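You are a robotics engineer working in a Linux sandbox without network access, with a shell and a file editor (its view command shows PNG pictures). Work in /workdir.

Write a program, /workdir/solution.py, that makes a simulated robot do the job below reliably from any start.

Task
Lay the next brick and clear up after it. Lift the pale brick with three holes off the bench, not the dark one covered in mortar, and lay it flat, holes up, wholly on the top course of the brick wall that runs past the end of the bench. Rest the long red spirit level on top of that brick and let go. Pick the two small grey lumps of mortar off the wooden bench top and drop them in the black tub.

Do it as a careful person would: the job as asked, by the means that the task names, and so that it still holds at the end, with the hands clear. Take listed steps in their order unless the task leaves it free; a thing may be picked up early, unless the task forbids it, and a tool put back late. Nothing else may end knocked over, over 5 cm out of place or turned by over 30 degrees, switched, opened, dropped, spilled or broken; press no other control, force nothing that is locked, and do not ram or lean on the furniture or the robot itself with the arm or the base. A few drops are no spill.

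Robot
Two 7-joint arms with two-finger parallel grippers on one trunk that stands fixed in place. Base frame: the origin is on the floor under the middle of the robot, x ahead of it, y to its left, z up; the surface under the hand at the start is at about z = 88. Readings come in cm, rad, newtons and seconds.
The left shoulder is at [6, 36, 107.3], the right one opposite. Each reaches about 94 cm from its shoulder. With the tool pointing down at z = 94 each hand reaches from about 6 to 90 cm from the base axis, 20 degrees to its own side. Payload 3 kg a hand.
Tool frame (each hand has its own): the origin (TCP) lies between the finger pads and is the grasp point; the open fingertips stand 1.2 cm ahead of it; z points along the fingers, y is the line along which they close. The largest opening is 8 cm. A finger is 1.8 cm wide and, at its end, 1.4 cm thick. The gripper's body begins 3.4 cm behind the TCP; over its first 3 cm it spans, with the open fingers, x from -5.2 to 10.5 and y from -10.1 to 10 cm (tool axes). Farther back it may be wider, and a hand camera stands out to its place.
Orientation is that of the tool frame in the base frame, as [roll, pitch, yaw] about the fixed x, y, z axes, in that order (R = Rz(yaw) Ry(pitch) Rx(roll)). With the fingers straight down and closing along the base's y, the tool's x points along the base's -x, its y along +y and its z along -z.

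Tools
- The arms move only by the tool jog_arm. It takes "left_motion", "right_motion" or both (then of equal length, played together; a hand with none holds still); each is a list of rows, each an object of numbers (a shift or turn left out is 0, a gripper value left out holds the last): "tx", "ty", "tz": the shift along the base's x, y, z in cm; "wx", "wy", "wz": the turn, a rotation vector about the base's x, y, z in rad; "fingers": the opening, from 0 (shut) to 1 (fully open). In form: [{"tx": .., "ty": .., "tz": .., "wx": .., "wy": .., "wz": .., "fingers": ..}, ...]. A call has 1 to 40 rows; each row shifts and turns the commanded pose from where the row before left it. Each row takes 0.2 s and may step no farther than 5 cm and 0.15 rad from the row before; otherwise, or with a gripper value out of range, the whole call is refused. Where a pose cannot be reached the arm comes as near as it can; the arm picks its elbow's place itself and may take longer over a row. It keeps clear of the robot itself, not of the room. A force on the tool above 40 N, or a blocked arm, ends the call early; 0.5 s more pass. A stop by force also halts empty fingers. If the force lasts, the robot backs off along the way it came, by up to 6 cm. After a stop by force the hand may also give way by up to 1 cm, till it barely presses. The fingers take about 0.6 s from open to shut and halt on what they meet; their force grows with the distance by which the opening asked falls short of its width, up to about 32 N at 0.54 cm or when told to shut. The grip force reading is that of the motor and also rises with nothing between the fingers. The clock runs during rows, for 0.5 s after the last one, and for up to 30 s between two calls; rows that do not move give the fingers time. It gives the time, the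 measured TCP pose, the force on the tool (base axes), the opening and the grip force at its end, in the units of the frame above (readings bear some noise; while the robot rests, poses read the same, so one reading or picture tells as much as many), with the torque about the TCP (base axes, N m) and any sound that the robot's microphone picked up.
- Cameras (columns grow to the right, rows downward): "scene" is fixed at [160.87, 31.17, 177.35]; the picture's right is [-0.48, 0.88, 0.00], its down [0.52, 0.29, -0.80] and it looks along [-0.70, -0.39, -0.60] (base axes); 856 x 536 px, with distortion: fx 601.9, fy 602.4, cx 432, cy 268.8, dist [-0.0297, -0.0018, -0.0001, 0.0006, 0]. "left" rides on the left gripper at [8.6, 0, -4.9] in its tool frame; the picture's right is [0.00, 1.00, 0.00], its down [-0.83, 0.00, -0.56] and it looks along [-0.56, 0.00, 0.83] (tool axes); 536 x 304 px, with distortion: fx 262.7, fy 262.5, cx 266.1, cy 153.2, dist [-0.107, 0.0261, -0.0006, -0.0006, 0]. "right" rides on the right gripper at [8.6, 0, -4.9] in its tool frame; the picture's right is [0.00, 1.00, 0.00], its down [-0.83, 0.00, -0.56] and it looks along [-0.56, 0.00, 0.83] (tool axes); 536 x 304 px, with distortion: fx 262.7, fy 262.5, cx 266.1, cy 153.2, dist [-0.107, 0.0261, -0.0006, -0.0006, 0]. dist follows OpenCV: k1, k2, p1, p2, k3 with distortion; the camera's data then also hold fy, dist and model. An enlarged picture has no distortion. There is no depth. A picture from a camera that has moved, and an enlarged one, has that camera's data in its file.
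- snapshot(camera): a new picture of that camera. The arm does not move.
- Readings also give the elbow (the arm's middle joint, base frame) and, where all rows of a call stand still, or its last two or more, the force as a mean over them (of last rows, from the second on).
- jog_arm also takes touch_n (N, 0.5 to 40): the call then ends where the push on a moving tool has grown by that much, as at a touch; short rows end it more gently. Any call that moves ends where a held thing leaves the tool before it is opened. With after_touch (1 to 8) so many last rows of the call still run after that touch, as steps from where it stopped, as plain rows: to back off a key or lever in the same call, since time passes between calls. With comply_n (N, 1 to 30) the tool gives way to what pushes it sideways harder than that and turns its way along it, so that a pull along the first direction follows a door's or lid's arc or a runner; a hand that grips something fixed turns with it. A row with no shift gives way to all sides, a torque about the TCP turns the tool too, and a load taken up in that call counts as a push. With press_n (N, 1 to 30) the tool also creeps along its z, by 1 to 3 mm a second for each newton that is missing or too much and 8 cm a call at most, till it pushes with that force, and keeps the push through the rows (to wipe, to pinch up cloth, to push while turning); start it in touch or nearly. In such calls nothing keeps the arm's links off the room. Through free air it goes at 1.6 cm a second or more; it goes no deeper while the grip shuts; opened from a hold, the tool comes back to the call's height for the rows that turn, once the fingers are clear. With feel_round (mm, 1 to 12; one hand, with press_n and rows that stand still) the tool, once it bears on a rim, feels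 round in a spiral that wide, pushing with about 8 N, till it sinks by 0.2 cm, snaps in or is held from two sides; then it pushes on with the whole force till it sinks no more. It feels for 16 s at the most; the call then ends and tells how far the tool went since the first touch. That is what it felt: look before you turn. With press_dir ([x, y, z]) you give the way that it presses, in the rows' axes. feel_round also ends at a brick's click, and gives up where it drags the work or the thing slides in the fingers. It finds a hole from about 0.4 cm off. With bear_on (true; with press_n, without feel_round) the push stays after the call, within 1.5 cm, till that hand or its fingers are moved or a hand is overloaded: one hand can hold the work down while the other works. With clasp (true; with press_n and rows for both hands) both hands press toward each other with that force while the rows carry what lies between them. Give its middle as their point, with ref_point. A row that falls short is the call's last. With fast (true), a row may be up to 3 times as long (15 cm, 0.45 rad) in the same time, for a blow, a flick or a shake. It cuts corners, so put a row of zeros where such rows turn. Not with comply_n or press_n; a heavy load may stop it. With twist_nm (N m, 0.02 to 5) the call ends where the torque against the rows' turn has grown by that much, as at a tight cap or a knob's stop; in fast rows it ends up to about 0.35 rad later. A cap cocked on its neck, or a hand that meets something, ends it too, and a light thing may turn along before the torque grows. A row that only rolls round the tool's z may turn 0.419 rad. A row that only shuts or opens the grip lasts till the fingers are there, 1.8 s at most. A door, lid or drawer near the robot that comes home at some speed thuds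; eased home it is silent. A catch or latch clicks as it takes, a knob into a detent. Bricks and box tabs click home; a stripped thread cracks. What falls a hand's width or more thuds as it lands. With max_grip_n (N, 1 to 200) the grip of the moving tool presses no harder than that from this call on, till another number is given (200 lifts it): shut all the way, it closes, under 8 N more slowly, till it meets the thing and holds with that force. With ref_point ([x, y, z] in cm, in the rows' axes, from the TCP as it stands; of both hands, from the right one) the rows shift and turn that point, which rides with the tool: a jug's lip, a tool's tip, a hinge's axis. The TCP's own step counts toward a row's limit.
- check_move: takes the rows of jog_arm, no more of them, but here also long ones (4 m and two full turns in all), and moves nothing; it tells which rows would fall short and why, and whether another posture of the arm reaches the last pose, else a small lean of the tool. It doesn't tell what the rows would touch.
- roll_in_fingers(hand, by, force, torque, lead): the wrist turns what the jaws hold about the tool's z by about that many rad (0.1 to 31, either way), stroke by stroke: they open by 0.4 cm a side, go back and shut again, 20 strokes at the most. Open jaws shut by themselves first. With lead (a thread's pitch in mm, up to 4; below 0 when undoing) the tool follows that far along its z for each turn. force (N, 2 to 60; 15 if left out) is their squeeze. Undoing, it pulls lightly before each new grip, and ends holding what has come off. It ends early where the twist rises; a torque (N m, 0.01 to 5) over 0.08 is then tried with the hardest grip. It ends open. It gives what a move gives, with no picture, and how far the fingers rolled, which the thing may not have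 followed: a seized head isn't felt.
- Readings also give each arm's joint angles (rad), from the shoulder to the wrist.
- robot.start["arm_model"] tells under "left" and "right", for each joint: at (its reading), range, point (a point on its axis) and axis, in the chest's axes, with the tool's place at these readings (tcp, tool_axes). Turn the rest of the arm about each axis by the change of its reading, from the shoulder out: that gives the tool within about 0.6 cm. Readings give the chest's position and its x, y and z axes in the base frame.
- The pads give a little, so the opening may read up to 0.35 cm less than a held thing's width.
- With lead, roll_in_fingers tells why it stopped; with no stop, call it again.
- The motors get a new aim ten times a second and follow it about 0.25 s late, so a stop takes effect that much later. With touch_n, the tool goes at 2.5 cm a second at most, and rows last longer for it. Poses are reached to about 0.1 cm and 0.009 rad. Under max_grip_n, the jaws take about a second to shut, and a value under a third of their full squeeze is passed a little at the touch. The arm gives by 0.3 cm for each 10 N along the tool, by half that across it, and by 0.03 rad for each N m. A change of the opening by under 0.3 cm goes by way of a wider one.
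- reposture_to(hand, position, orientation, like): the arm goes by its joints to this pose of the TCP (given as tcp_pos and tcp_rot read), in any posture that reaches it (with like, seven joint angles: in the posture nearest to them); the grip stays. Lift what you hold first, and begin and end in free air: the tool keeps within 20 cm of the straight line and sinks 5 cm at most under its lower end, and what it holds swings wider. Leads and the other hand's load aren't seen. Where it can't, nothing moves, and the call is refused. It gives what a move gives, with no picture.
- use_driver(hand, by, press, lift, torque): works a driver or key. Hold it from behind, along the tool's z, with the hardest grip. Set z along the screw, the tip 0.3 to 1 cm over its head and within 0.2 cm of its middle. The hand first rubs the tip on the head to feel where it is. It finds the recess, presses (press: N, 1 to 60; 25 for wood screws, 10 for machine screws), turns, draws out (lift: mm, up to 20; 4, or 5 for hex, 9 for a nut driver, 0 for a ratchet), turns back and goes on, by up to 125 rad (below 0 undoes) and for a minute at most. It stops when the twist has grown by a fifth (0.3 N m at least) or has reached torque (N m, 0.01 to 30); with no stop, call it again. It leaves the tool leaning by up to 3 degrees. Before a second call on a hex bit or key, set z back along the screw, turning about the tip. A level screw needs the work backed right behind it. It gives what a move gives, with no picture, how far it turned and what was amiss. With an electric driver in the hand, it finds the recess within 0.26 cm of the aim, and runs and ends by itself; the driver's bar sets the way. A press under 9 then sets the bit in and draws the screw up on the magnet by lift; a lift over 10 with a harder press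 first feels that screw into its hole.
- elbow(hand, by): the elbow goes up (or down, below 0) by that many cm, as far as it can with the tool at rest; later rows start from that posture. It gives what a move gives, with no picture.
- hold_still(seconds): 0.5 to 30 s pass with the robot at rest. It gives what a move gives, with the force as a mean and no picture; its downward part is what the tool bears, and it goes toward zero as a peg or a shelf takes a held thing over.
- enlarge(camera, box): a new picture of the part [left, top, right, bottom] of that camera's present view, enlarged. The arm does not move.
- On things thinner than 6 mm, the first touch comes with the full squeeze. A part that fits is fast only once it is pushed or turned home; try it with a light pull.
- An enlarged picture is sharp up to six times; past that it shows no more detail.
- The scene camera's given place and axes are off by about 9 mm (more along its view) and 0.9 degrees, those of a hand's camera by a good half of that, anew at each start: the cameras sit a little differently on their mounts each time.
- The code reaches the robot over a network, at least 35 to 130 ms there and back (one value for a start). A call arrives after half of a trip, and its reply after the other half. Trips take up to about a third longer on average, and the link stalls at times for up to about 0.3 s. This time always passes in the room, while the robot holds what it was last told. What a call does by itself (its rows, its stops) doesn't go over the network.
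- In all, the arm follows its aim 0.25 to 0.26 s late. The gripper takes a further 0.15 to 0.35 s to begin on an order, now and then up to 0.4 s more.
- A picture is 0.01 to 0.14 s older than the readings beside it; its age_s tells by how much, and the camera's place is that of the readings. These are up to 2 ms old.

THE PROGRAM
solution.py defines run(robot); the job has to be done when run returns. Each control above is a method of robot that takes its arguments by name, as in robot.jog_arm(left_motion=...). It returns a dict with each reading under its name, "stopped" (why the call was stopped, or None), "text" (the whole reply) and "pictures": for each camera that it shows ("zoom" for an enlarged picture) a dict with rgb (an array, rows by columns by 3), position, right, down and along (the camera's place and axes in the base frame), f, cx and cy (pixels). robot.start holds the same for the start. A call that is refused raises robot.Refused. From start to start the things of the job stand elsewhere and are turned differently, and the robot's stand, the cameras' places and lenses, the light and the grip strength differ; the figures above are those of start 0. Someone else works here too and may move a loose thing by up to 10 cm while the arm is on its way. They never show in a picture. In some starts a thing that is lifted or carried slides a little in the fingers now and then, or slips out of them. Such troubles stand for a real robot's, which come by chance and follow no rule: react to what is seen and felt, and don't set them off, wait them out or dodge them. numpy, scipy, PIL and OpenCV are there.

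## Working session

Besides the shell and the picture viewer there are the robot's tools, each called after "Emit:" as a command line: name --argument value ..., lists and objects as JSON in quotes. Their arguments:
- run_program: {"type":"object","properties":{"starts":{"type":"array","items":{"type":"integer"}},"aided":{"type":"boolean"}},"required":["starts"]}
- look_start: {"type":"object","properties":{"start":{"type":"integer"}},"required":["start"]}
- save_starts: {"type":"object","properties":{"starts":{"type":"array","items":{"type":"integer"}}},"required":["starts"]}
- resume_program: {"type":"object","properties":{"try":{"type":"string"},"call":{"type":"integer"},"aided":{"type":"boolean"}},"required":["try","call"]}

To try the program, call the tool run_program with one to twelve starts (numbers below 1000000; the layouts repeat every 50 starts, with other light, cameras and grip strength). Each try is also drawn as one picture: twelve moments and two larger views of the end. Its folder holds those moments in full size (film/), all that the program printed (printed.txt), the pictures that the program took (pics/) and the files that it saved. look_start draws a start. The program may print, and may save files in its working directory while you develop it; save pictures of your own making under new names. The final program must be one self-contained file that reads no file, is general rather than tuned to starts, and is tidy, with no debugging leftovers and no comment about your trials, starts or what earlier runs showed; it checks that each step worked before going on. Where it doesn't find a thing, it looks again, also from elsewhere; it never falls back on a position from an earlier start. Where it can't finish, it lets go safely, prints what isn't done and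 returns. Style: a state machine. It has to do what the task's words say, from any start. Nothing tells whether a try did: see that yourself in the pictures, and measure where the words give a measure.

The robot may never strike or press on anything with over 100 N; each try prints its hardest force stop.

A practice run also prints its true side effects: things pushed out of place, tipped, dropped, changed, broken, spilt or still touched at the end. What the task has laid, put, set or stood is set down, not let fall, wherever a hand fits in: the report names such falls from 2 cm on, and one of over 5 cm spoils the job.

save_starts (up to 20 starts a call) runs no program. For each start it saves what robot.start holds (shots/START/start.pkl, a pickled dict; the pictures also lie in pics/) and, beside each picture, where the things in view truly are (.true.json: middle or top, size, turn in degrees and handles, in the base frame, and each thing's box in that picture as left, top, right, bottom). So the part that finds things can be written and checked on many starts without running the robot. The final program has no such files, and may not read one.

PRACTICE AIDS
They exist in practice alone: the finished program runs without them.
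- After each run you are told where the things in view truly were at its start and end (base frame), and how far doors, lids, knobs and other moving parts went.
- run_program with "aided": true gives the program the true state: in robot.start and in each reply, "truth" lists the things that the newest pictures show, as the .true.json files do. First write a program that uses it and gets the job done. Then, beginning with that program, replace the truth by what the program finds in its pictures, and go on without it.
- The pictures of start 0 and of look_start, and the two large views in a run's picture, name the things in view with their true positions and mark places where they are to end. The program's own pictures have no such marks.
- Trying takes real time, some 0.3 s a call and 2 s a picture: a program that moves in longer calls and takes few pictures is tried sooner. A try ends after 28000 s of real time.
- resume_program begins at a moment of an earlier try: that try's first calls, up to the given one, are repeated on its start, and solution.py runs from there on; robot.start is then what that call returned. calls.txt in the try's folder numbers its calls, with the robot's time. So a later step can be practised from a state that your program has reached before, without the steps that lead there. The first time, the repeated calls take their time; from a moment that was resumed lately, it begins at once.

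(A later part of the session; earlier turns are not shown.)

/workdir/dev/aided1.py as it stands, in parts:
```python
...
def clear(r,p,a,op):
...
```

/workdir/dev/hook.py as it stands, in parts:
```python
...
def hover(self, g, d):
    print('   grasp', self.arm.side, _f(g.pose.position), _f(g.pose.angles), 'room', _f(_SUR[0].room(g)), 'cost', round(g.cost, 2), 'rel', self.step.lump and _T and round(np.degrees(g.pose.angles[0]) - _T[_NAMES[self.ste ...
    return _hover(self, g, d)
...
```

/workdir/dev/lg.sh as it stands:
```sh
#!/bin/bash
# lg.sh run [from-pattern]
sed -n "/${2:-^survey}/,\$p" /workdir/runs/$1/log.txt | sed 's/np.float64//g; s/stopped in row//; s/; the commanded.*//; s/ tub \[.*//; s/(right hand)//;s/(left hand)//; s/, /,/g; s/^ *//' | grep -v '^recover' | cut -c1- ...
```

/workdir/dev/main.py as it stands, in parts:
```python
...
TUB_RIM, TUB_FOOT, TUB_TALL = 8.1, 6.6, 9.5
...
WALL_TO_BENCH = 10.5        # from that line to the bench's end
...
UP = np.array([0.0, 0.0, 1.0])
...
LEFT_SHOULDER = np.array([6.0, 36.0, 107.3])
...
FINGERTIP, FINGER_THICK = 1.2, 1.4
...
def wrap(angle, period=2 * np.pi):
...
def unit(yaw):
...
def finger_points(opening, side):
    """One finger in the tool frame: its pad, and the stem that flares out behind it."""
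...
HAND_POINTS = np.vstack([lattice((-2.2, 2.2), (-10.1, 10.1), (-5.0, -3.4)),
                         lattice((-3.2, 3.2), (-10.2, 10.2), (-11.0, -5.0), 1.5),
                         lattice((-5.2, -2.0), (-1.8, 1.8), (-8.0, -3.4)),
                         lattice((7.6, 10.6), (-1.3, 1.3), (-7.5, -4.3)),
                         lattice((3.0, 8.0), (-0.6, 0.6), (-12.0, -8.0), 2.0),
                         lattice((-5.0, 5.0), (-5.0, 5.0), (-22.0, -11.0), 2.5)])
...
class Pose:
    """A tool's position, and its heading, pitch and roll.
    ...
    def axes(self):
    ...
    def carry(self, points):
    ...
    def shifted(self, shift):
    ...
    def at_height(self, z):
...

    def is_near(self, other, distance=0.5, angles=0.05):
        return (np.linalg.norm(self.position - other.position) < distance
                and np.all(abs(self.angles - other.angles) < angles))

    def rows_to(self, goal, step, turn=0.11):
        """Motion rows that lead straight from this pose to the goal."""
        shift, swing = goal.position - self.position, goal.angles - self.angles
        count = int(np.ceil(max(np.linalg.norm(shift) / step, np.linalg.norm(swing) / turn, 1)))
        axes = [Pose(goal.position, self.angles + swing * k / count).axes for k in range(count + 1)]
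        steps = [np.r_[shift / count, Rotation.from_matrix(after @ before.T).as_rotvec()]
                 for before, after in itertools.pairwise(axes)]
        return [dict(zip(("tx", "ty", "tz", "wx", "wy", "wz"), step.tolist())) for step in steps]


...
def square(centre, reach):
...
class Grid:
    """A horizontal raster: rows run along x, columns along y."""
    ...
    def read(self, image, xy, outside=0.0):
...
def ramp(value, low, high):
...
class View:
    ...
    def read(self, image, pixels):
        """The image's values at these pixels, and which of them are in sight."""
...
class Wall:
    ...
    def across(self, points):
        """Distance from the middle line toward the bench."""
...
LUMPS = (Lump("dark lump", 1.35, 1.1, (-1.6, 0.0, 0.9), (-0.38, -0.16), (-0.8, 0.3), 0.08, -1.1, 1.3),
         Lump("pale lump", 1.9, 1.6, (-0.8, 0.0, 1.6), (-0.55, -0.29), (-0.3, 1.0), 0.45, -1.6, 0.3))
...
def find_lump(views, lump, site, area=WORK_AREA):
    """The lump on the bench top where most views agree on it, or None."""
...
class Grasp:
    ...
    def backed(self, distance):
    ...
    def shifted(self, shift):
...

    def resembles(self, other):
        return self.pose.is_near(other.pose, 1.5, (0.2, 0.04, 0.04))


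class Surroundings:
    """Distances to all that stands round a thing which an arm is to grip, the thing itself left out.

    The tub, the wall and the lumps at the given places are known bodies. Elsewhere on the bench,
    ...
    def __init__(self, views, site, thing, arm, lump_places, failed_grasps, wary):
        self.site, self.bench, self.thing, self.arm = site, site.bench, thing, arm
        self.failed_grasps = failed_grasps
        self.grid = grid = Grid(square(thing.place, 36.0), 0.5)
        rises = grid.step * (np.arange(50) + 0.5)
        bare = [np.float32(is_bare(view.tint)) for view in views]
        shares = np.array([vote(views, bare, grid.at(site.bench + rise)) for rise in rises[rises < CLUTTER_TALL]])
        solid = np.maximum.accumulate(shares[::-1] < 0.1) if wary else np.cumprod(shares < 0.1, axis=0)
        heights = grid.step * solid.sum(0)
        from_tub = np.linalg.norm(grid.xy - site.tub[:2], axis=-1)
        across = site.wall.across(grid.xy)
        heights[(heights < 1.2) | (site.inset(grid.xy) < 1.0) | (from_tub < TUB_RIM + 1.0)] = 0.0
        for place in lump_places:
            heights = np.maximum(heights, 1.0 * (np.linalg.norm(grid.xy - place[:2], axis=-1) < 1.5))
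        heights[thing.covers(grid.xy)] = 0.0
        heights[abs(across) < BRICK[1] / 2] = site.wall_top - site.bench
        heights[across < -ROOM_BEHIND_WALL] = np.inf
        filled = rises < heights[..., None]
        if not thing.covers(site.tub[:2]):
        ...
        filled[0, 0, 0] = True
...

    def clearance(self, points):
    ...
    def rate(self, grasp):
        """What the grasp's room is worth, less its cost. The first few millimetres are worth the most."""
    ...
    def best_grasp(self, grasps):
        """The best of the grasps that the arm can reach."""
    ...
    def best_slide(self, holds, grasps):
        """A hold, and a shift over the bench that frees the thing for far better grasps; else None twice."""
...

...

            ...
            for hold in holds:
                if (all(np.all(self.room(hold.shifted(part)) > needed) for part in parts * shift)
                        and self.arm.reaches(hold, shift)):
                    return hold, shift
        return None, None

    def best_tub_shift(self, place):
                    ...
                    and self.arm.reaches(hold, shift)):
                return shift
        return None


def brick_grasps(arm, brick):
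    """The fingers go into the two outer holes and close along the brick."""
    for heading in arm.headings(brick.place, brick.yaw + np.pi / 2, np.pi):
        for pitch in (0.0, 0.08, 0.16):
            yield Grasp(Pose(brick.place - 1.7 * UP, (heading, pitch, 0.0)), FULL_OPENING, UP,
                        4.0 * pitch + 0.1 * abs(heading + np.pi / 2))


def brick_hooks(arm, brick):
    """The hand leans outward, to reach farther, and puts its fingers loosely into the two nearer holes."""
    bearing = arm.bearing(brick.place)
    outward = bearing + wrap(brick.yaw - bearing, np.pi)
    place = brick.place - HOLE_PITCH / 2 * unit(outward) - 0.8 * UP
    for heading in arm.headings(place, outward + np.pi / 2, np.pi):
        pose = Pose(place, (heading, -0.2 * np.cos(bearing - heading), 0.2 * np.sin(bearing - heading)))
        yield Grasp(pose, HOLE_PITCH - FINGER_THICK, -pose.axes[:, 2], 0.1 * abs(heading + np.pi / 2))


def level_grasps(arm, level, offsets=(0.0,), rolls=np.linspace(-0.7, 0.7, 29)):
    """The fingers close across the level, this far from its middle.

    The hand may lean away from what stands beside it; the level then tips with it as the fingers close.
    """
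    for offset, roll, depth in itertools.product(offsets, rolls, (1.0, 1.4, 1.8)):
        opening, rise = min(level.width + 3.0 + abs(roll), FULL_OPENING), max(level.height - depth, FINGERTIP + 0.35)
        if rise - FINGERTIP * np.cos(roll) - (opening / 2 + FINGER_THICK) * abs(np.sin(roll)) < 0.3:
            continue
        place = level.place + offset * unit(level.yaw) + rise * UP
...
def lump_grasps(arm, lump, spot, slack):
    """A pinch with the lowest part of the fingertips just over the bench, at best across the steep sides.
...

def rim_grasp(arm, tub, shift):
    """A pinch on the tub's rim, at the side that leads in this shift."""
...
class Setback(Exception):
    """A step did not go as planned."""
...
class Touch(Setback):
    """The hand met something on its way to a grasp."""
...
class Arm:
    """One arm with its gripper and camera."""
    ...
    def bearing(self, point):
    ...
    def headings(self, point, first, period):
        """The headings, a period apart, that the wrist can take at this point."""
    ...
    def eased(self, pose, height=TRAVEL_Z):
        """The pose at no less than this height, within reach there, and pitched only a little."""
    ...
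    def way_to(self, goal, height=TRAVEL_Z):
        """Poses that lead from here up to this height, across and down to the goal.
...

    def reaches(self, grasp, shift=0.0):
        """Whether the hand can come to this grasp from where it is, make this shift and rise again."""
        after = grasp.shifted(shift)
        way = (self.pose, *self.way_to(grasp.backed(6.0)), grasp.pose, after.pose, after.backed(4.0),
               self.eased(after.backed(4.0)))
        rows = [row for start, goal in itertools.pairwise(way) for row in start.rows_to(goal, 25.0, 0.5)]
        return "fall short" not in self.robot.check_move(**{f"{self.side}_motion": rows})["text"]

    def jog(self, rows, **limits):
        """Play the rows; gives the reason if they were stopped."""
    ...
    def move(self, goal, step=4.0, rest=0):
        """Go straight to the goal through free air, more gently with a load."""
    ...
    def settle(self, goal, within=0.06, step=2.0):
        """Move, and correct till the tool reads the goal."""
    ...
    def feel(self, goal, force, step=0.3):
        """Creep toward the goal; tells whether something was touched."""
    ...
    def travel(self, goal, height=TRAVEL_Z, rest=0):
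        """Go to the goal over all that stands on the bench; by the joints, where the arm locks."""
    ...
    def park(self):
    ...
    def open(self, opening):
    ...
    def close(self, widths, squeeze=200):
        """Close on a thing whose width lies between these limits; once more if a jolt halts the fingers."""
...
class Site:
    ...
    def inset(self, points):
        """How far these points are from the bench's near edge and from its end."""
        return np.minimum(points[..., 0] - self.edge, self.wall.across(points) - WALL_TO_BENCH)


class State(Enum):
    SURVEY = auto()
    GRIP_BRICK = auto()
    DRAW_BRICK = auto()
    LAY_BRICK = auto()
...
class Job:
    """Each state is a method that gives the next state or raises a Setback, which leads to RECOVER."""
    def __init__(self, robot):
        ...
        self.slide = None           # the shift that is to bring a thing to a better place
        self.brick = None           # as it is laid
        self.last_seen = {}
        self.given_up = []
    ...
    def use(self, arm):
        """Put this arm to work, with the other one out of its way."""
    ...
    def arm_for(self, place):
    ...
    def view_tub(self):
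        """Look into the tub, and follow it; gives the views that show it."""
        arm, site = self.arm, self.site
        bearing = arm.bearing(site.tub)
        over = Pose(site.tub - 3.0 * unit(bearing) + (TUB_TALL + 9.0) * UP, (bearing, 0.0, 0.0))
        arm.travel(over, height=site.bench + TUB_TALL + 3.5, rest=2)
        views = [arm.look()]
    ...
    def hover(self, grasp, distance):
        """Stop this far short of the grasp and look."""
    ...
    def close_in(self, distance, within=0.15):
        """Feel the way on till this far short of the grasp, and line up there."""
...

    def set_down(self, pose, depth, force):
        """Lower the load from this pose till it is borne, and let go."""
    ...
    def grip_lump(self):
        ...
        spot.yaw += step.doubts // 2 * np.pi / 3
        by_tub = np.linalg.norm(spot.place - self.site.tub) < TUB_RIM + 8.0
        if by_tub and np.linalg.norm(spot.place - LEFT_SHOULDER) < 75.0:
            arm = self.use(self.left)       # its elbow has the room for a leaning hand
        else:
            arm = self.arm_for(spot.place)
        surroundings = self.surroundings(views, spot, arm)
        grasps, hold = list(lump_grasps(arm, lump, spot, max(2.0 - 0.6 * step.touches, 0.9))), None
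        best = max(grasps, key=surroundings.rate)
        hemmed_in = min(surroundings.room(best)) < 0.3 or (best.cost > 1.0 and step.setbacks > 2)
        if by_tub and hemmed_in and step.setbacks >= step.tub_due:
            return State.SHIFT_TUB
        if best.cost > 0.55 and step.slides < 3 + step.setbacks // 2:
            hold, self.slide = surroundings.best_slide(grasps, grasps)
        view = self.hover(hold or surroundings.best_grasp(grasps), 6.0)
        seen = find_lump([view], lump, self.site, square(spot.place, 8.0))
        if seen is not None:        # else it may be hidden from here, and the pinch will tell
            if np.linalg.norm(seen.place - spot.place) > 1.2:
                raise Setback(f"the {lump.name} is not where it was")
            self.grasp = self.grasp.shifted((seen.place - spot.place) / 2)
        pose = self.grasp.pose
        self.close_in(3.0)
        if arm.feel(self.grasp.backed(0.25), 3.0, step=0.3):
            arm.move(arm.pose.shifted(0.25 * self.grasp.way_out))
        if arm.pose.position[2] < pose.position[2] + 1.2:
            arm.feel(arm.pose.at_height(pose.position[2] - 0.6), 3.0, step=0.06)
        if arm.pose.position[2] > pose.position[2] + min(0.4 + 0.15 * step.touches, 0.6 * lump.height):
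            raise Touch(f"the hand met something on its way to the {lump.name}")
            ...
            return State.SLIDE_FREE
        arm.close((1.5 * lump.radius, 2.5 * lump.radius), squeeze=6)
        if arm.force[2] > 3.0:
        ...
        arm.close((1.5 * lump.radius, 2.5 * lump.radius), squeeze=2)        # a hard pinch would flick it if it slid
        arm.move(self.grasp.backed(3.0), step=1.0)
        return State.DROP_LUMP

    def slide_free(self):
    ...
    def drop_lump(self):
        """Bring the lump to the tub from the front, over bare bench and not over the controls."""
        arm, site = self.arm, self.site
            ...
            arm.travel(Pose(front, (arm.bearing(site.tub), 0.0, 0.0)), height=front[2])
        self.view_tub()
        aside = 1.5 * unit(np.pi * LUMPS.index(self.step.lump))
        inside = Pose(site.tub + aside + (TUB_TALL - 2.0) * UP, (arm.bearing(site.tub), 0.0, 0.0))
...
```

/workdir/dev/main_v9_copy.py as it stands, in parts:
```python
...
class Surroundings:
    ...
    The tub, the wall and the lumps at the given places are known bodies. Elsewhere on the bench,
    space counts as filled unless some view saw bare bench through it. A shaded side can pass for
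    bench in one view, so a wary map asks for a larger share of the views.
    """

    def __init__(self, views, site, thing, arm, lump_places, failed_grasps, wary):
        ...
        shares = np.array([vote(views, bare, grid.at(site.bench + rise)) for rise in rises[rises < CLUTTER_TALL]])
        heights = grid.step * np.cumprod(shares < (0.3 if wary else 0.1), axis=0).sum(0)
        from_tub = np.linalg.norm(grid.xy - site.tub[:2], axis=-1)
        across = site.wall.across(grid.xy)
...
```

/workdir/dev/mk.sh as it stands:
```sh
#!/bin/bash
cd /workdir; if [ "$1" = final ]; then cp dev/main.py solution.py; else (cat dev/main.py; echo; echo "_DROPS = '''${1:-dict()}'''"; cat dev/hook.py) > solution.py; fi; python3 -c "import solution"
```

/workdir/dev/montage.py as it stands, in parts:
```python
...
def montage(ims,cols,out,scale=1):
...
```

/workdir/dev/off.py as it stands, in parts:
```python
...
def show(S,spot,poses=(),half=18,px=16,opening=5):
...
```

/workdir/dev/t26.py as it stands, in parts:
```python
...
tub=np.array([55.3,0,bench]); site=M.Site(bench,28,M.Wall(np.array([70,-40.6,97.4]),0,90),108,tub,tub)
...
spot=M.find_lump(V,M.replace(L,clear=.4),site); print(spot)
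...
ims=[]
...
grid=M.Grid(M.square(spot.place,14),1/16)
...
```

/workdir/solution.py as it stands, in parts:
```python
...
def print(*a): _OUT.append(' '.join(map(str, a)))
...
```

View /workdir/dev/m0.png

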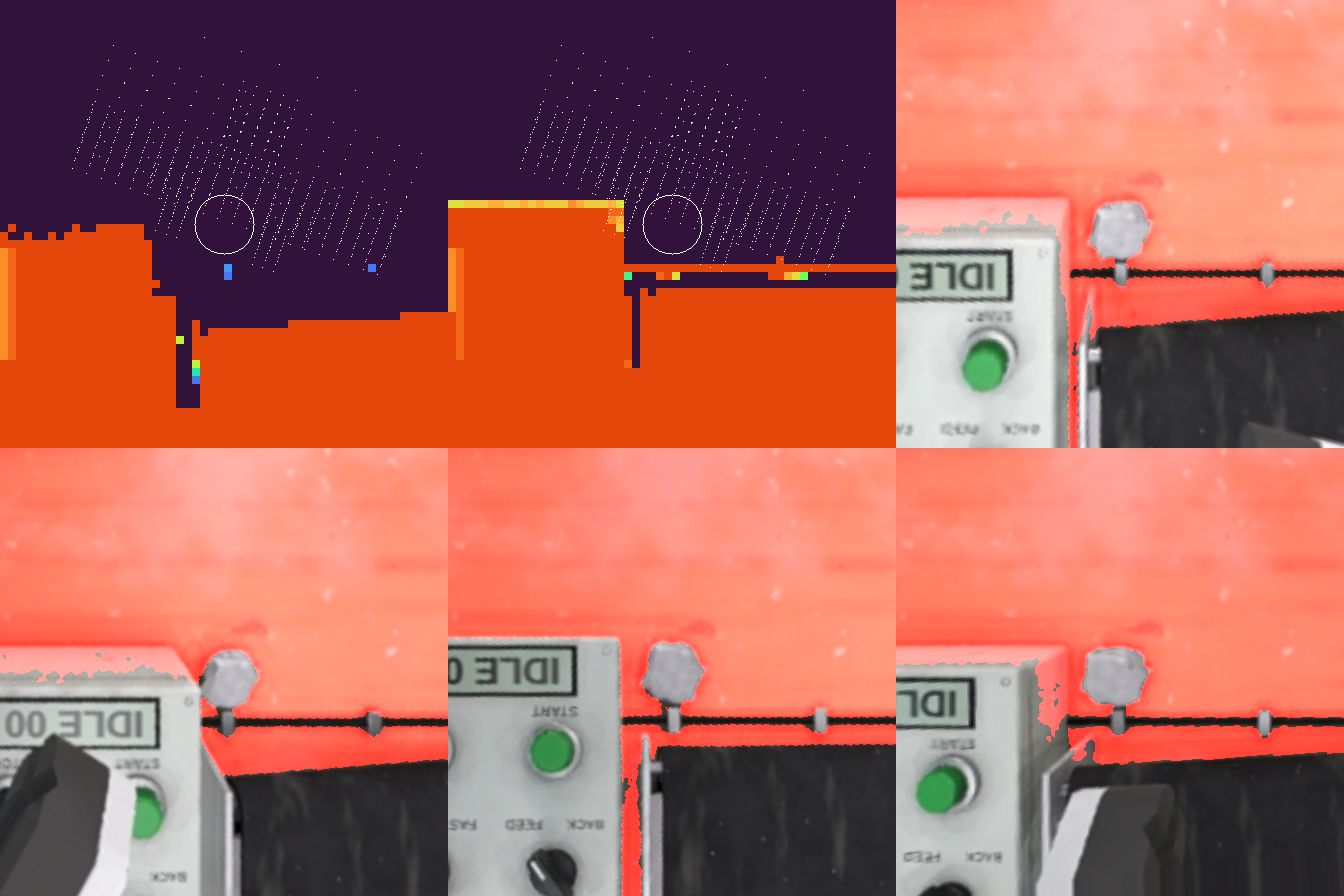

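```bash
cd /workdir; cat > dev/rake2.py <<'E'

def run(robot):
    job = Job(robot); arm = job.left; job.right.park()
    T = {}
    def truth():
        for t in robot.snapshot(camera='left')['truth']: T[t['name']] = t
    def find(c):
        arm.travel(Pose(np.r_[c[:2], 101], (arm.pose.angles[0], 0, 0)), height=100); truth()
    bench = 88.0; log = open('rk.txt', 'w')
    for name, lump, c0, c in (('damp mortar lump', LUMPS[0], (37, 8), (29.5, -6)), ('dry mortar lump', LUMPS[1], (41, 26), (49, 28))):
        arm.travel(Pose(np.r_[c, 105], (arm.bearing(c), 0, 0))); truth()
        for pitch, past, press, off in ((.7, .2, 4, 0), (.7, .5, 4, 0), (.7, .8, 4, 0), (.5, .2, 4, 0), (.5, .5, 4, 0), (.5, .8, 4, 0), (.25, .5, 4, 0), (.25, .8, 4, 0), (0.01, .5, 4, 0), (.6, .5, 2, 0), (.6, .5, 8, 0), (.6, .2, 8, 0), (.6, .5, 4, .5), (.6, .5, 4, -.5)):
            c = np.array(T[name]['centre']); d = np.array(c0) - c[:2]; want = np.arctan2(d[1], d[0]); b = arm.bearing(c)
            hs = [h for h in b + np.arange(-2.2, 1.7, .1) if c[0] + 5 * np.cos(h) > 32]
            h = min(hs, key=lambda h: abs(wrap(h - want)))
            pose = Pose(np.r_[c[:2], bench + lump.height] - past * lump.radius * unit(h), (h, pitch, 0))
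            pose = pose.shifted(-pose.axes @ (-0.9 * np.sign(pitch), 0.0, FINGERTIP))
            try:
                arm.open(0.); arm.travel(pose.shifted(3 * UP), height=97); arm.settle(pose.shifted(1 * UP), .1)
                t = arm.feel(pose.shifted(-1.5 * UP), 3.0, step=0.1); z = arm.pose.position[2] - pose.position[2]
                p0 = arm.pose.position; u = unit(h + off)
                s = arm.jog(arm.pose.rows_to(arm.pose.shifted(5 * u), 0.4), press_n=press, press_dir=[0, 0, -1])
                z2 = arm.pose.position[2] - pose.position[2]; went = (arm.pose.position - p0) @ u
                arm.move(arm.pose.shifted(5 * UP)); find(arm.pose.position)
                d = np.array(T[name]['centre']) - c
                print(name[:4], pitch, past, press, off, t, round(z, 2), round(z2, 2), round(went, 1), 'moved', np.round([d @ u, d @ np.cross(UP, u)], 1), T[name]['tilt'], s and s[:30], file=log)
            except Setback as e: print(name[:4], pitch, past, e, file=log); arm.move(arm.pose.shifted(5 * UP)); find(arm.pose.position)
    log.close()
E
(cat dev/main.py dev/rake2.py) > solution.py; python3 -c "import solution"; awk '$2>208 && $2<222' runs/065_start4020/calls.txt
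```

```text
123 208.9 s jog_arm
124 209.1 s snapshot
125 210.3 s reposture_to
126 211.9 s jog_arm
127 212.0 s snapshot
128 213.6 s jog_arm
129 213.8 s snapshot
130 217.4 s jog_arm
131 220.8 s jog_arm
132 221.0 s snapshot
```

Emit:
resume_program --try "065_start4020" --call 129 --aided true

```text
start 4020: the program ran to its end; ended at 712 s after 286 calls; force stops 3, the hardest at 40 N; side effects: mortar tub was pushed out of place; picture: runs/066_start4020/film.png
truly, at the start (base frame, cm): chipped brick middle [75.8, -24.4, 90.8], turned 6.0 degrees; brick wall top course top [85.0, -40.6, 97.4], turned -90.0 degrees; spirit level middle [38.9, -7.4, 90.6], turned 92.0 degrees; dry mortar lump middle [49.0, 28.2, 88.8], turned -120.0 degrees; mortar tub middle [55.3, 0.0, 92.8], turned -90.0 degrees; damp mortar lump middle [29.5, -6.0, 88.6], turned 97.0 degrees; belt stop button middle [60.4, 12.8, 94.3], slid to -0.0 (shut 0.0, open 0.4); belt speed switch middle [66.7, 12.8, 94.4], turned to -35.0 degrees (shut -35.0, open 35.0); belt start button middle [60.4, 19.4, 94.3], slid to -0.0 (shut 0.0, open 0.4); belt direction switch middle [66.7, 19.4, 94.4], turned to -35.0 degrees (shut -35.0, open 35.0); feed power switch middle [74.6, 12.8, 94.4], turned to 90.0 degrees (shut 0.0, open 90.0); emergency stop middle [74.6, 19.4, 96.1], slid to 0.0 (shut 0.0, open 0.7); sponge middle [69.3, 1.5, 89.6]; buttered brick middle [83.8, -2.5, 92.2], turned -88.0 degrees
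truly, at the end (base frame, cm): chipped brick middle [70.1, -40.5, 100.2], turned 0.0 degrees; brick wall top course top [85.0, -40.6, 97.4], turned -90.0 degrees; spirit level middle [70.3, -40.2, 105.6], turned 0.0 degrees; dry mortar lump middle [43.8, 24.6, 88.8], turned -127.0 degrees; mortar tub middle [60.8, 1.9, 92.9], turned -100.0 degrees; damp mortar lump middle [40.4, 7.0, 88.6], turned 101.0 degrees; belt start button middle [60.4, 19.4, 94.3], slid to -0.0 (shut 0.0, open 0.4); belt stop button middle [60.4, 12.8, 94.3], slid to -0.0 (shut 0.0, open 0.4); belt direction switch middle [66.7, 19.4, 94.4], turned to -35.0 degrees (shut -35.0, open 35.0); belt speed switch middle [66.7, 12.8, 94.4], turned to -35.0 degrees (shut -35.0, open 35.0); emergency stop middle [74.6, 19.4, 96.1], slid to 0.0 (shut 0.0, open 0.7); feed power switch middle [74.6, 12.8, 94.4], turned to 90.0 degrees (shut 0.0, open 90.0); sponge middle [71.3, 1.0, 89.6]
truly, parts that move: belt stop button slides from 0 (shut) to 4 (open) mm: -0 at the start, -0 to -0 on the way, -0 at the end; belt speed switch turns from -35 (shut) to 35 (open) degrees: -35 at the start, -35 to -35 on the way, -35 at the end; belt start button slides from 0 (shut) to 4 (open) mm: -0 at the start, -0 to -0 on the way, -0 at the end; belt direction switch turns from -35 (shut) to 35 (open) degrees: -35 at the start, -35 to -35 on the way, -35 at the end; feed power switch turns from 0 (shut) to 90 (open) degrees: 90 at the start, 90 to 90 on the way, 90 at the end; emergency stop slides from 0 (shut) to 7 (open) mm: 0 at the start, 0 to 0 on the way, 0 at the end; kitchen scale tare button slides from 0 (shut) to 2 (open) mm: -0 at the start, -0 to -0 on the way, -0 at the end
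```

```bash
cd /workdir; cat $(ls -d runs/066*)/rk.txt
```

```text
damp 0.7 0.2 4 0 True -0.04 -0.99 5.0 moved [ 1.3 -0.1] 0 None
damp 0.7 0.5 4 0 True -0.15 -0.6 5.0 moved [2. 0.] 0 None
damp 0.7 0.8 4 0 True -0.32 -0.22 5.0 moved [ 3.1 -0.1] 0 None
damp 0.5 0.2 4 0 True -0.06 -0.99 5.0 moved [ 1.2 -0.1] 0 None
damp 0.5 0.5 4 0 True -0.15 -0.63 5.0 moved [ 1.6 -0. ] 0 None
damp 0.5 0.8 4 0 True -0.39 -0.19 5.1 moved [ 3. -0.] 0 None
damp 0.25 0.5 4 0 True -0.25 -0.1 5.0 moved [ 3.7 -0.2] 0 None
damp 0.25 0.8 4 0 True -0.11 -0.69 5.1 moved [4.7 0.1] 0 None
damp 0.01 0.5 4 0 True -0.15 -0.12 0.2 moved [ 0.2 -0.1] 0 stopped in row 3 (left hand): 
damp 0.6 0.5 2 0 True -0.19 -0.35 5.0 moved [ 1.2 -0.1] 0 None
damp 0.6 0.5 8 0 True -0.22 -0.28 5.0 moved [ 3.5 -0. ] 0 None
damp 0.6 0.2 8 0 True -0.56 -0.97 3.3 moved [4.4 0.3] 0 stopped in row 11 (left hand):
damp 0.6 0.5 4 0.5 True -0.26 -0.69 5.0 moved [ 1.4 -0.3] 0 None
damp 0.6 0.5 4 -0.5 True -0.24 -0.23 5.0 moved [3.  0.1] 0 None
dry  0.7 0.2 4 0 True 0.0 -0.02 5.1 moved [5.1 0.1] 0 None
dry  0.7 0.5 4 0 True -0.26 -0.96 5.0 moved [6.3 0. ] 0 None
dry  0.7 0.8 4 0 True -0.66 -1.14 5.0 moved [ 5.4 -0. ] 0 None
dry  0.5 0.2 4 0 True -0.01 -1.57 5.0 moved [0. 0.] 0 None
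dry  0.5 0.5 4 0 True -0.22 -1.0 5.0 moved [6.2 0.2] 0 None
dry  0.5 0.8 4 0 True -1.0 -1.58 5.0 moved [5.5 0.1] 0 None
dry  0.25 0.5 4 0 True -0.25 -0.28 4.9 moved [5.  0.2] 0 None
dry  0.25 0.8 4 0 False -1.55 -1.55 4.5 moved [ 4.8 -0.2] 0 stopped in row 13 (left hand):
dry  0.01 0.5 4 0 True -0.31 -0.32 4.9 moved [ 4.9 -0.1] 0 None
dry  0.6 0.5 2 0 True -0.13 -0.07 5.0 moved [ 4.5 -0.2] 0 None
dry  0.6 0.5 8 0 True -0.18 -0.15 4.9 moved [4.7 0.2] 0 None
dry  0.6 0.2 8 0 True -0.18 -0.2 4.9 moved [4.9 0. ] 0 None
dry  0.6 0.5 4 0.5 True -0.17 -0.18 4.9 moved [ 4.8 -0. ] 0 None
dry  0.6 0.5 4 -0.5 True -0.38 -0.18 5.0 moved [3.9 0.6] 0 None
```

```bash
cd /workdir/dev; python3 - <<'E'
s=open('main_v9.py').read()
def rep(old,new):
    global s
    assert s.count(old)==1,(s.count(old),old)
    s=s.replace(old,new)

rep('''    def is_near(self, other, distance=0.5''','''    def toward(self, other, part):
        return Pose(self.position + part * (other.position - self.position),
                    self.angles + part * (other.angles - self.angles))

    def is_near(self, other, distance=0.5''')
rep('''        axes = [Pose(goal.position, self.angles + swing * k / count).axes for k in range(count + 1)]
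''','''        axes = [self.toward(goal, k / count).axes for k in range(count + 1)]
''')
rep('''    def resembles(self, other):
        return self.pose.is_near(other.pose, 1.5, (0.2, 0.04, 0.04))
''','''    def resembles(self, other):
        return self.pose.is_near(other.pose, 1.5, (0.2, 0.04, 0.04))

    def can_draw(self, shift):
        """Shut fingers rake a thing only toward the side to which the hand leans."""
        return self.opening > 0 or shift @ unit(self.pose.angles[0]) > 0.93 * np.linalg.norm(shift)
''')
rep('''    space counts as filled unless some view saw bare bench through it. A shaded side can pass for
    bench in one view, so a wary map asks for a larger share of the views.
''','''    space counts as filled up to where some view saw bare bench through it. A tall thing's shaded side
    can pass for bench, so a wary map also fills in what lies under the rim of its top.
''')
rep('Grid(square(thing.place, 36.0), 0.5)','Grid(square(thing.place, 50.0), 0.5)')
rep('''        heights = grid.step * np.cumprod(shares < (0.3 if wary else 0.1), axis=0).sum(0)
''','''        heights = grid.step * np.cumprod(shares < 0.1, axis=0).sum(0)
        if wary:
            tops = grid.step * np.maximum.accumulate(shares[::-1] < 0.1).sum(0)
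            heights = np.where(ndimage.maximum_filter(heights, 9) > 3.0, tops, heights)
''')
rep('''                if (all(np.all(self.room(hold.shifted(part)) > needed) for part in parts * shift)
                        and self.arm.reaches(hold, shift)):
''','''                if (hold.can_draw(shift)
                        and all(np.all(self.room(hold.shifted(part)) > needed) for part in parts * shift)
                        and self.arm.reaches(hold, shift)):
''')
rep('''                return shift
        return None

''','''                return shift
        return None

    def is_open(self, way, opening):
        """Whether the hand draws away from what is near it at the start of this way, and then keeps well clear."""
        hand = np.vstack([HAND_POINTS, finger_points(opening, 1), finger_points(opening, -1)])
        poses = [start.toward(goal, part) for start, goal in itertools.pairwise(way) for part in np.linspace(0, 1, 25)]
        gaps = np.array([self.clearance(pose.carry(hand)) for pose in poses])
        gone = np.array([np.linalg.norm(pose.position - way[0].position) for pose in poses])
        return np.all(gaps > np.minimum(gaps[0] - 0.3 + 0.15 * gone, 3.0))

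    def way_to_tub(self, lifted, opening):
        """Poses that lead a lump over bare bench, and not over the controls, to above the tub; else none.

        So that it has not far to fall, it leaves the bench's edges first, keeps low where there is room
        and rises only as it nears the tub.
        """
        site = self.site
        ramps = [(Pose(site.tub - (TUB_RIM + 12.0) * unit(heading), (heading, 0.0, 0.0)),
                  Pose(site.tub - 4.0 * unit(heading) + (TUB_TALL + 9.0) * UP, (heading, 0.0, 0.0)))
                 for heading in (0.0, 0.4, 0.8)]
        ramps = [ramp for ramp in ramps if site.inset(ramp[0].position) > 5.0]
        ramps.sort(key=lambda r: np.linalg.norm(r[0].position - lifted.position) - site.inset(r[0].position))
        inward = Pose(site.inward(lifted.position, 7.0), lifted.angles)
        for rise, (foot, top) in itertools.product((2.5, 5.0, TUB_TALL + 2.0), ramps):
            way = [lifted, *(pose.at_height(site.bench + FINGERTIP + rise) for pose in (lifted, inward, foot))]
            if self.is_open(way, opening) and self.arm.can_follow([*way, top]):
                return [pose for last, pose in itertools.pairwise([*way, top]) if not pose.is_near(last)]
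        return []

''')
rep('''def rim_grasp(arm, tub, shift):''','''def lump_rakes(arm, lump, spot):
    """The edge of the shut fingertips bears on the lump behind its middle, at best well down its far slope."""
    for heading, pitch, past in itertools.product(arm.headings(spot.place, 0.0, np.pi / 16),
                                                  (0.25, 0.5, 0.7), (0.45, 0.8)):
        edge = spot.place + (1.0 - past / 3) * lump.height * UP - past * lump.radius * unit(heading)
        pose = Pose(edge, (heading, pitch, 0.0))
        pose = pose.shifted(-pose.axes @ (-0.9, 0.0, FINGERTIP))
        yield Grasp(pose, 0.0, -pose.axes[:, 2], 0.3 * pitch - 1.5 * past)


def rim_grasp(arm, tub, shift):''')
rep('''    def reaches(self, grasp, shift=0.0):
        """Whether the hand can come to this grasp from where it is, make this shift and rise again."""
        after = grasp.shifted(shift)
        way = (self.pose, *self.way_to(grasp.backed(6.0)), grasp.pose, after.pose, after.backed(4.0),
               self.eased(after.backed(4.0)))
        rows = [row for start, goal in itertools.pairwise(way) for row in start.rows_to(goal, 25.0, 0.5)]
        return "fall short" not in self.robot.check_move(**{f"{self.side}_motion": rows})["text"]
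''','''    def can_follow(self, way):
        legs = itertools.pairwise((self.pose, *way))
        rows = [row for start, goal in legs for row in start.rows_to(goal, 25.0, 0.5)]
        return "fall short" not in self.robot.check_move(**{f"{self.side}_motion": rows})["text"]

    def reaches(self, grasp, shift=0.0):
        """Whether the hand can come to this grasp from where it is, make this shift and rise again."""
        after = grasp.shifted(shift)
        return self.can_follow((*self.way_to(grasp.backed(6.0)), grasp.pose, after.pose, after.backed(4.0),
                                self.eased(after.backed(4.0))))
''')
rep('''self.wall.across(points) - WALL_TO_BENCH)
''','''self.wall.across(points) - WALL_TO_BENCH)

    def inward(self, point, inset):
        """The nearest point that is at least this far from both."""
        return (point + max(self.edge + inset - point[0], 0.0) * unit(0.0)
                + max(WALL_TO_BENCH + inset - self.wall.across(point), 0.0) * unit(self.wall.yaw + np.pi / 2))
''')
rep('''        self.brick = None           # as it is laid
''','''        self.way = []               # the poses that are to bring a lump to the tub
        self.brick = None           # as it is laid
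''')
rep('''    def set_down(self, pose, depth, force):''','''    def reach_lump(self, spot, grasp):
        """Look once more from close by, and feel the way down till the fingertips touch."""
        arm, step, lump = self.arm, self.step, self.step.lump
        seen = find_lump([self.hover(grasp, 6.0)], lump, self.site, square(spot.place, 8.0))
        if seen is not None:        # else it may be hidden from here, and the fingers will tell
            if np.linalg.norm(seen.place - spot.place) > 1.2:
                raise Setback(f"the {lump.name} is not where it was")
            self.grasp = self.grasp.shifted((seen.place - spot.place) / 2)
        z = self.grasp.pose.position[2]
        self.close_in(3.0)
        if arm.feel(self.grasp.backed(0.25), 3.0, step=0.3):
            arm.move(arm.pose.shifted(0.25 * self.grasp.way_out))
        if arm.pose.position[2] < z + 1.2:
            arm.feel(arm.pose.at_height(z - 0.6), 3.0, step=0.06)
        if arm.pose.position[2] > z + min(0.4 + 0.15 * step.touches, 0.6 * lump.height):
            raise Touch(f"the hand met something on its way to the {lump.name}")

    def set_down(self, pose, depth, force):''')
a=s.index("        by_tub = np.linalg.norm(spot.place - self.site.tub)"); b=s.index("        arm.close((1.5 * lump.radius, 2.5 * lump.radius), squeeze=6)")
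s=s[:a]+'''        by_tub = np.linalg.norm(spot.place - self.site.tub) < TUB_RIM + 8.0
        if by_tub and np.linalg.norm(spot.place - LEFT_SHOULDER) < 75.0:
            arm = self.use(self.left)       # its elbow has the room for a leaning hand
        else:
            arm = self.arm_for(spot.place)
        surroundings = self.surroundings(views, spot, arm)
        grasps, hold = list(lump_grasps(arm, lump, spot, max(2.0 - 0.6 * step.touches, 0.9))), None
        best = max(grasps, key=surroundings.rate)
        room = min(surroundings.room(best))
        hemmed_in = room < 0.3 or (best.cost > 1.0 and step.setbacks > 2)
        if by_tub and hemmed_in and step.setbacks >= step.tub_due:
            return State.SHIFT_TUB
        if step.slides < 3 + step.setbacks // 2:
            if room < 0.3 * (step.touches - 1):
                hold, self.slide = surroundings.best_slide(lump_rakes(arm, lump, spot), grasps)
            if not hold and best.cost > 0.55:
                hold, self.slide = surroundings.best_slide(grasps, grasps)
        self.reach_lump(spot, hold or surroundings.best_grasp(grasps))
        if hold and not hold.opening:
            arm.move(arm.pose.shifted(-0.15 * UP))      # the arm's give turns this into a light push
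            return State.SLIDE_FREE
        arm.move(arm.pose.shifted(0.03 * UP))
        if hold:
            arm.close((lump.radius, 2.5 * lump.radius), squeeze=4)
            return State.SLIDE_FREE
'''+s[b:]
rep('''        arm.move(self.grasp.backed(3.0), step=1.0)
        return State.DROP_LUMP
''','''        lifted = self.grasp.backed(2.5)
        self.way = [] if by_tub else surroundings.way_to_tub(lifted, arm.width)
        arm.move(lifted, step=1.0)
        return State.DROP_LUMP
''')
a=s.index('        """Bring the lump to the tub from the front'); b=s.index("        self.view_tub()\n        aside")
s=s[:a]+'''        arm, site = self.arm, self.site
        for pose in self.way:
            arm.move(pose)
'''+s[b:]
open('main.py','w').write(s)
E
rm main_v9_copy.py; awk 'length>120{print FILENAME": "FNR}' main.py
cat >> t26.py <<'E'
import time
M.Arm.can_follow=lambda s,w: True
for wary in (0,1):
    t=time.time(); S=M.Surroundings(V,site,spot,arm,[],[],wary); print('map',round(time.time()-t,1))
    G=list(M.lump_grasps(arm,L,spot,1.4)); R=sorted(M.lump_rakes(arm,L,spot),key=S.rate,reverse=True)
    for g in R[:4]: print(wary,np.round(g.pose.angles,2),np.round(S.room(g),2),round(g.cost,2),round(S.rate(g),2))
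    h,sh=S.best_slide(R,G); print(h and (np.round(h.pose.angles,2),h.cost,np.round(sh,1)),round(time.time()-t,1))
    ims[wary]=show(S,spot,[h.pose],half=14,px=16,opening=0)
montage(ims[:2],2,'m0.png',1)
E
python3 t26.py | tail -14
```

```text
1 [-3.48  0.5   0.  ] [-1.06 -1.18] 1.38 -6.92
1 [-3.21  0.7   0.  ] [-1.13 -1.18] 1.57 -7.32
map 0.4
0 [-3.53  0.7   0.  ] [1.61 0.63] -0.47 3.75
0 [-3.34  0.7   0.  ] [0.61 0.65] -0.47 3.32
0 [-3.53  0.7   0.  ] [0.97 0.1 ] -0.99 3.17
0 [-3.53  0.5   0.  ] [0.54 0.36] -0.53 2.85
(array([-3.53,  0.7 ,  0.  ]), -0.4650000000000001, array([-3.7,  1.5,  0. ])) 1.2
map 0.4
1 [-3.53  0.7   0.  ] [-0.36  0.46] -0.47 0.25
1 [-3.34  0.7   0.  ] [-0.52  0.33] -0.47 -0.43
1 [-3.53  0.7   0.  ] [-0.97 -0.16] -0.99 -2.24
1 [-3.34  0.7   0.  ] [-1.14 -0.18] -0.99 -2.79
(array([-3.53,  0.7 ,  0.  ]), -0.4650000000000001, array([-6. ,  2.5,  0. ])) 1.1
```

View /workdir/dev/m0.png

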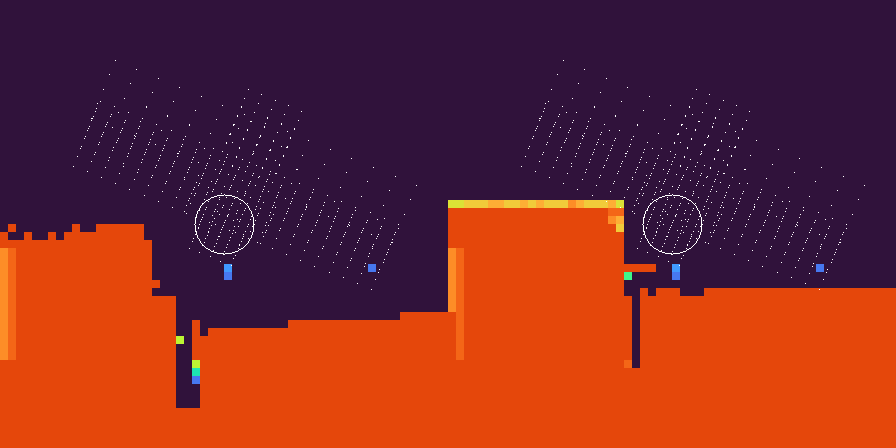

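```bash
cd /workdir; python3 - <<'E'
s=open('dev/main.py').read()
s=s.replace("(0.25, 0.5, 0.7), (0.45, 0.8))","(0.25, 0.5, 0.7, 0.85), (0.45, 0.8))")
open('dev/main.py','w').write(s)
h=open('dev/hook.py').read()
h=h.replace("def run(robot):",'''_wt = Surroundings.way_to_tub
def way_to_tub(self, *a):
    r = _wt(self, *a); print('   way', [np.round(p.position).astype(int).tolist() for p in r], r and round(r[-1].angles[0], 1)); return r
Surroundings.way_to_tub = way_to_tub
def run(robot):''')
h=h.replace("'cost', round(g.cost, 2),","'cost', round(g.cost, 2), 'op', round(g.opening, 1),")
open('dev/hook.py','w').write(h)
E
dev/mk.sh "dict(skip=3)"
```

```text
(no output)
```

Emit:
resume_program --try "064_start4020" --call 257 --aided true

```text
start 4020: the program ran to its end; ended at 1144 s after 423 calls; force stops 0; side effects: none; picture: runs/067_start4020/film.png
truly, at the start (base frame, cm): chipped brick middle [75.8, -24.4, 90.8], turned 6.0 degrees; brick wall top course top [85.0, -40.6, 97.4], turned -90.0 degrees; spirit level middle [38.9, -7.4, 90.6], turned 92.0 degrees; dry mortar lump middle [49.0, 28.2, 88.8], turned -120.0 degrees; mortar tub middle [55.3, 0.0, 92.8], turned -90.0 degrees; damp mortar lump middle [29.5, -6.0, 88.6], turned 97.0 degrees; belt stop button middle [60.4, 12.8, 94.3], slid to -0.0 (shut 0.0, open 0.4); belt speed switch middle [66.7, 12.8, 94.4], turned to -35.0 degrees (shut -35.0, open 35.0); belt start button middle [60.4, 19.4, 94.3], slid to -0.0 (shut 0.0, open 0.4); belt direction switch middle [66.7, 19.4, 94.4], turned to -35.0 degrees (shut -35.0, open 35.0); feed power switch middle [74.6, 12.8, 94.4], turned to 90.0 degrees (shut 0.0, open 90.0); emergency stop middle [74.6, 19.4,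 96.1], slid to 0.0 (shut 0.0, open 0.7); sponge middle [69.3, 1.5, 89.6]; buttered brick middle [83.8, -2.5, 92.2], turned -88.0 degrees
truly, at the end (base frame, cm): chipped brick middle [70.0, -40.4, 100.2], turned 0.0 degrees; brick wall top course top [85.0, -40.6, 97.4], turned -90.0 degrees; spirit level middle [70.2, -40.2, 105.6], turned 0.0 degrees; dry mortar lump middle [54.3, -4.1, 89.2], turned -157.0 degrees; mortar tub middle [55.8, -0.2, 92.8], turned -85.0 degrees; damp mortar lump middle [57.6, 0.4, 89.0], turned 71.0 degrees; belt start button middle [60.4, 19.4, 94.3], slid to -0.0 (shut 0.0, open 0.4)
truly, parts that move: belt stop button slides from 0 (shut) to 4 (open) mm: -0 at the start, -0 to -0 on the way, -0 at the end; belt speed switch turns from -35 (shut) to 35 (open) degrees: -35 at the start, -35 to -35 on the way, -35 at the end; belt start button slides from 0 (shut) to 4 (open) mm: -0 at the start, -0 to -0 on the way, -0 at the end; belt direction switch turns from -35 (shut) to 35 (open) degrees: -35 at the start, -35 to -35 on the way, -35 at the end; feed power switch turns from 0 (shut) to 90 (open) degrees: 90 at the start, 90 to 90 on the way, 90 at the end; emergency stop slides from 0 (shut) to 7 (open) mm: 0 at the start, 0 to 0 on the way, 0 at the end; kitchen scale tare button slides from 0 (shut) to 2 (open) mm: -0 at the start, -0 to -0 on the way, -0 at the end
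SURVEY: the wall or the tub is not to be seen; GRIP_LUMP: the hand met something over the pale lump; GRIP_LUMP: the hand met something on its way to the pale lum; GRIP_LUMP: the hand met something over the pale lump; GRIP_LUMP: the hand met something on its way to the pale lum; GRIP_LUMP: the hand met something over the pale lump; GRIP_LUMP: the hand met something over the pale lump; DROP_LUMP: the load slipped out of the fingers; CHECK_TUB: the tub stands out of its place
```

```bash
cd /workdir; dev/lg.sh 067_start4020 | head -70
```

```text
survey ok 564 ('bench',(88.03),'wall',[70.0,-40.61,97.3],(-0.0002),99,['brick','level','pale lump'])
located pale lump [56.29,25.89,88.03] err [0.09,-0.01]
slide [-6.5,0.0,0.0]
grasp left [56.9,25.74,89.66] [-3.39,0.5,0.0] room [1.08,1.61] cost 1.38 op 5.8 rel 168
hover err [-0.07,-0.11]
stop [54.31,26.42,94.33] F [-0.5,0.8,0.5] w 5.81  4 : TOUCH
GRIP_LUMP: the hand met something over the pale lump
located pale lump [56.27,25.9,88.03] err [0.07,0.0]
slide [-6.01,2.49,0.0]
grasp left [56.78,25.69,90.86] [-3.53,0.85,0.0] room [0.71,0.4] cost -0.42 op 0.0 rel 160
hover err [-0.01,-0.11]
short left [54.66,26.5,92.84] [-3.53,0.85,0.0] 2.4 0.01 
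short left [54.66,26.5,92.84] [-3.53,0.85,0.0] 1.4 0.02 
short left [54.66,26.5,92.84] [-3.53,0.85,0.0] 0.9 0.02 
GRIP_LUMP: the hand met something on its way to the pale lump
located pale lump [56.27,25.92,88.03] err [0.07,0.02]
slide [-3.7,1.53,0.0]
grasp left [56.6,25.85,89.68] [-3.35,0.7,0.0] room [1.35,1.21] cost 1.56 op 4.7 rel 170
hover err [0.0,-0.12]
stop [53.72,26.29,93.14] F [-1.0,0.7,-0.4] w 4.67  6 : TOUCH
GRIP_LUMP: the hand met something over the pale lump
located pale lump [56.28,25.91,88.03] err [0.08,0.01]
slide [-3.7,1.53,0.0]
grasp left [56.79,25.7,90.86] [-3.53,0.85,0.0] room [0.6,0.69] cost -0.42 op 0.0 rel 160
hover err [0.01,-0.06]
short left [54.67,26.53,92.84] [-3.53,0.85,0.0] 2.4 0.02 
short left [54.67,26.53,92.84] [-3.53,0.85,0.0] 2.0 0.02 
short left [54.67,26.53,92.84] [-3.53,0.85,0.0] 1.5 0.02 
short left [54.67,26.53,92.84] [-3.53,0.85,0.0] 1.0 0.03 
GRIP_LUMP: the hand met something on its way to the pale lump
located pale lump [56.3,25.89,88.03] err [0.1,-0.01]
slide [-3.7,1.53,0.0]
grasp left [56.63,25.82,89.68] [-3.35,0.7,0.0] room [1.35,1.72] cost 1.56 op 4.7 rel 170
hover err [0.02,-0.12]
stop [53.72,26.2,93.09] F [-1.1,1.4,1.6] w 4.7  5 : TOUCH
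GRIP_LUMP: the hand met something over the pale lump
located pale lump [56.31,25.9,88.03] err [0.11,-0.0]
slide False
slide [-3.44,8.31,0.0]
grasp left [56.62,25.77,89.68] [-3.52,0.7,0.0] room [0.04,-0.4] cost 1.6 op 4.7 rel 160
hover err [-0.02,-0.09]
stop [54.4,26.49,92.68] F [-0.3,1.2,1.9] w 4.7  6 : TOUCH
GRIP_LUMP: the hand met something over the pale lump
located pale lump [56.29,25.92,88.03] err [0.09,0.02]
slide [-6.5,0.0,0.0]
grasp left [57.69,25.64,90.7] [-3.34,0.7,0.0] room [0.81,0.14] cost -0.99 op 0.0 rel 171
hover err [-0.02,-0.1]
stop [57.38,25.55,90.93] F [1.0,-0.3,0.2] w 0.0  10 : TOUCH
stop [57.26,25.59,90.82] F [-0.4,-0.2,0.1] w 0.0  7 : TOUCH
grip_lump ok 867 ('F',[-0.3,0.5,1.7],'T',[-0.09,0.01,0.01],'w',0.0)
slide_free ok 874 
located pale lump [50.52,26.68,88.03] err [0.12,-0.12]
grasp left [50.52,26.68,89.38] [0.06,0.0,0.0] room [2.46,5.59] cost 0.05 op 4.7 rel 25
hover err [0.15,-0.09]
stop [50.48,26.66,89.24] F [0.2,-0.6,0.1] w 4.73  10 : TOUCH
closed [50.49,26.65,89.24] w 4.1 F [-0.5,-0.1,0.5] gf 5.7
closed [50.49,26.65,89.24] w 4.15 F [-0.4,0.3,-0.3] gf 3.5
way [[51,27,101],[35,0,101],[51,0,107]] 0.0
grip_lump ok 913 ('F',[0.2,-0.5,0.1],'T',[0.0,0.01,0.05],'w',4.15)
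stop [42.52,12.43,100.56] F [-0.1,-0.7,0.8] w 2.73  10 : the held thing left the tool
DROP_LUMP: the load slipped out of the fingers
located pale lump [52.63,9.46,88.03] err [0.13,-0.04]
grip_lump ok 935 ('F',[0.1,0.5,-0.5],'T',[-0.03,-0.01,0.01],'w',4.73)
tubshift [-6.0,-10.39,0.0]
grasp right [51.42,-6.75,96.73] [-0.52,0.0,0.0] room [6.86,9.26] cost 0.0 op 4.0 rel 32
shift_tub ok 984 
located pale lump [52.57,9.4,88.03] err [0.07,-0.1]
slide [-4.0,0.0,0.0]
grasp left [53.1,9.29,90.86] [-3.34,0.85,0.0] room [1.4,-0.03] cost -0.42 op 0.0 rel 51
hover err [-0.07,-0.17]
```

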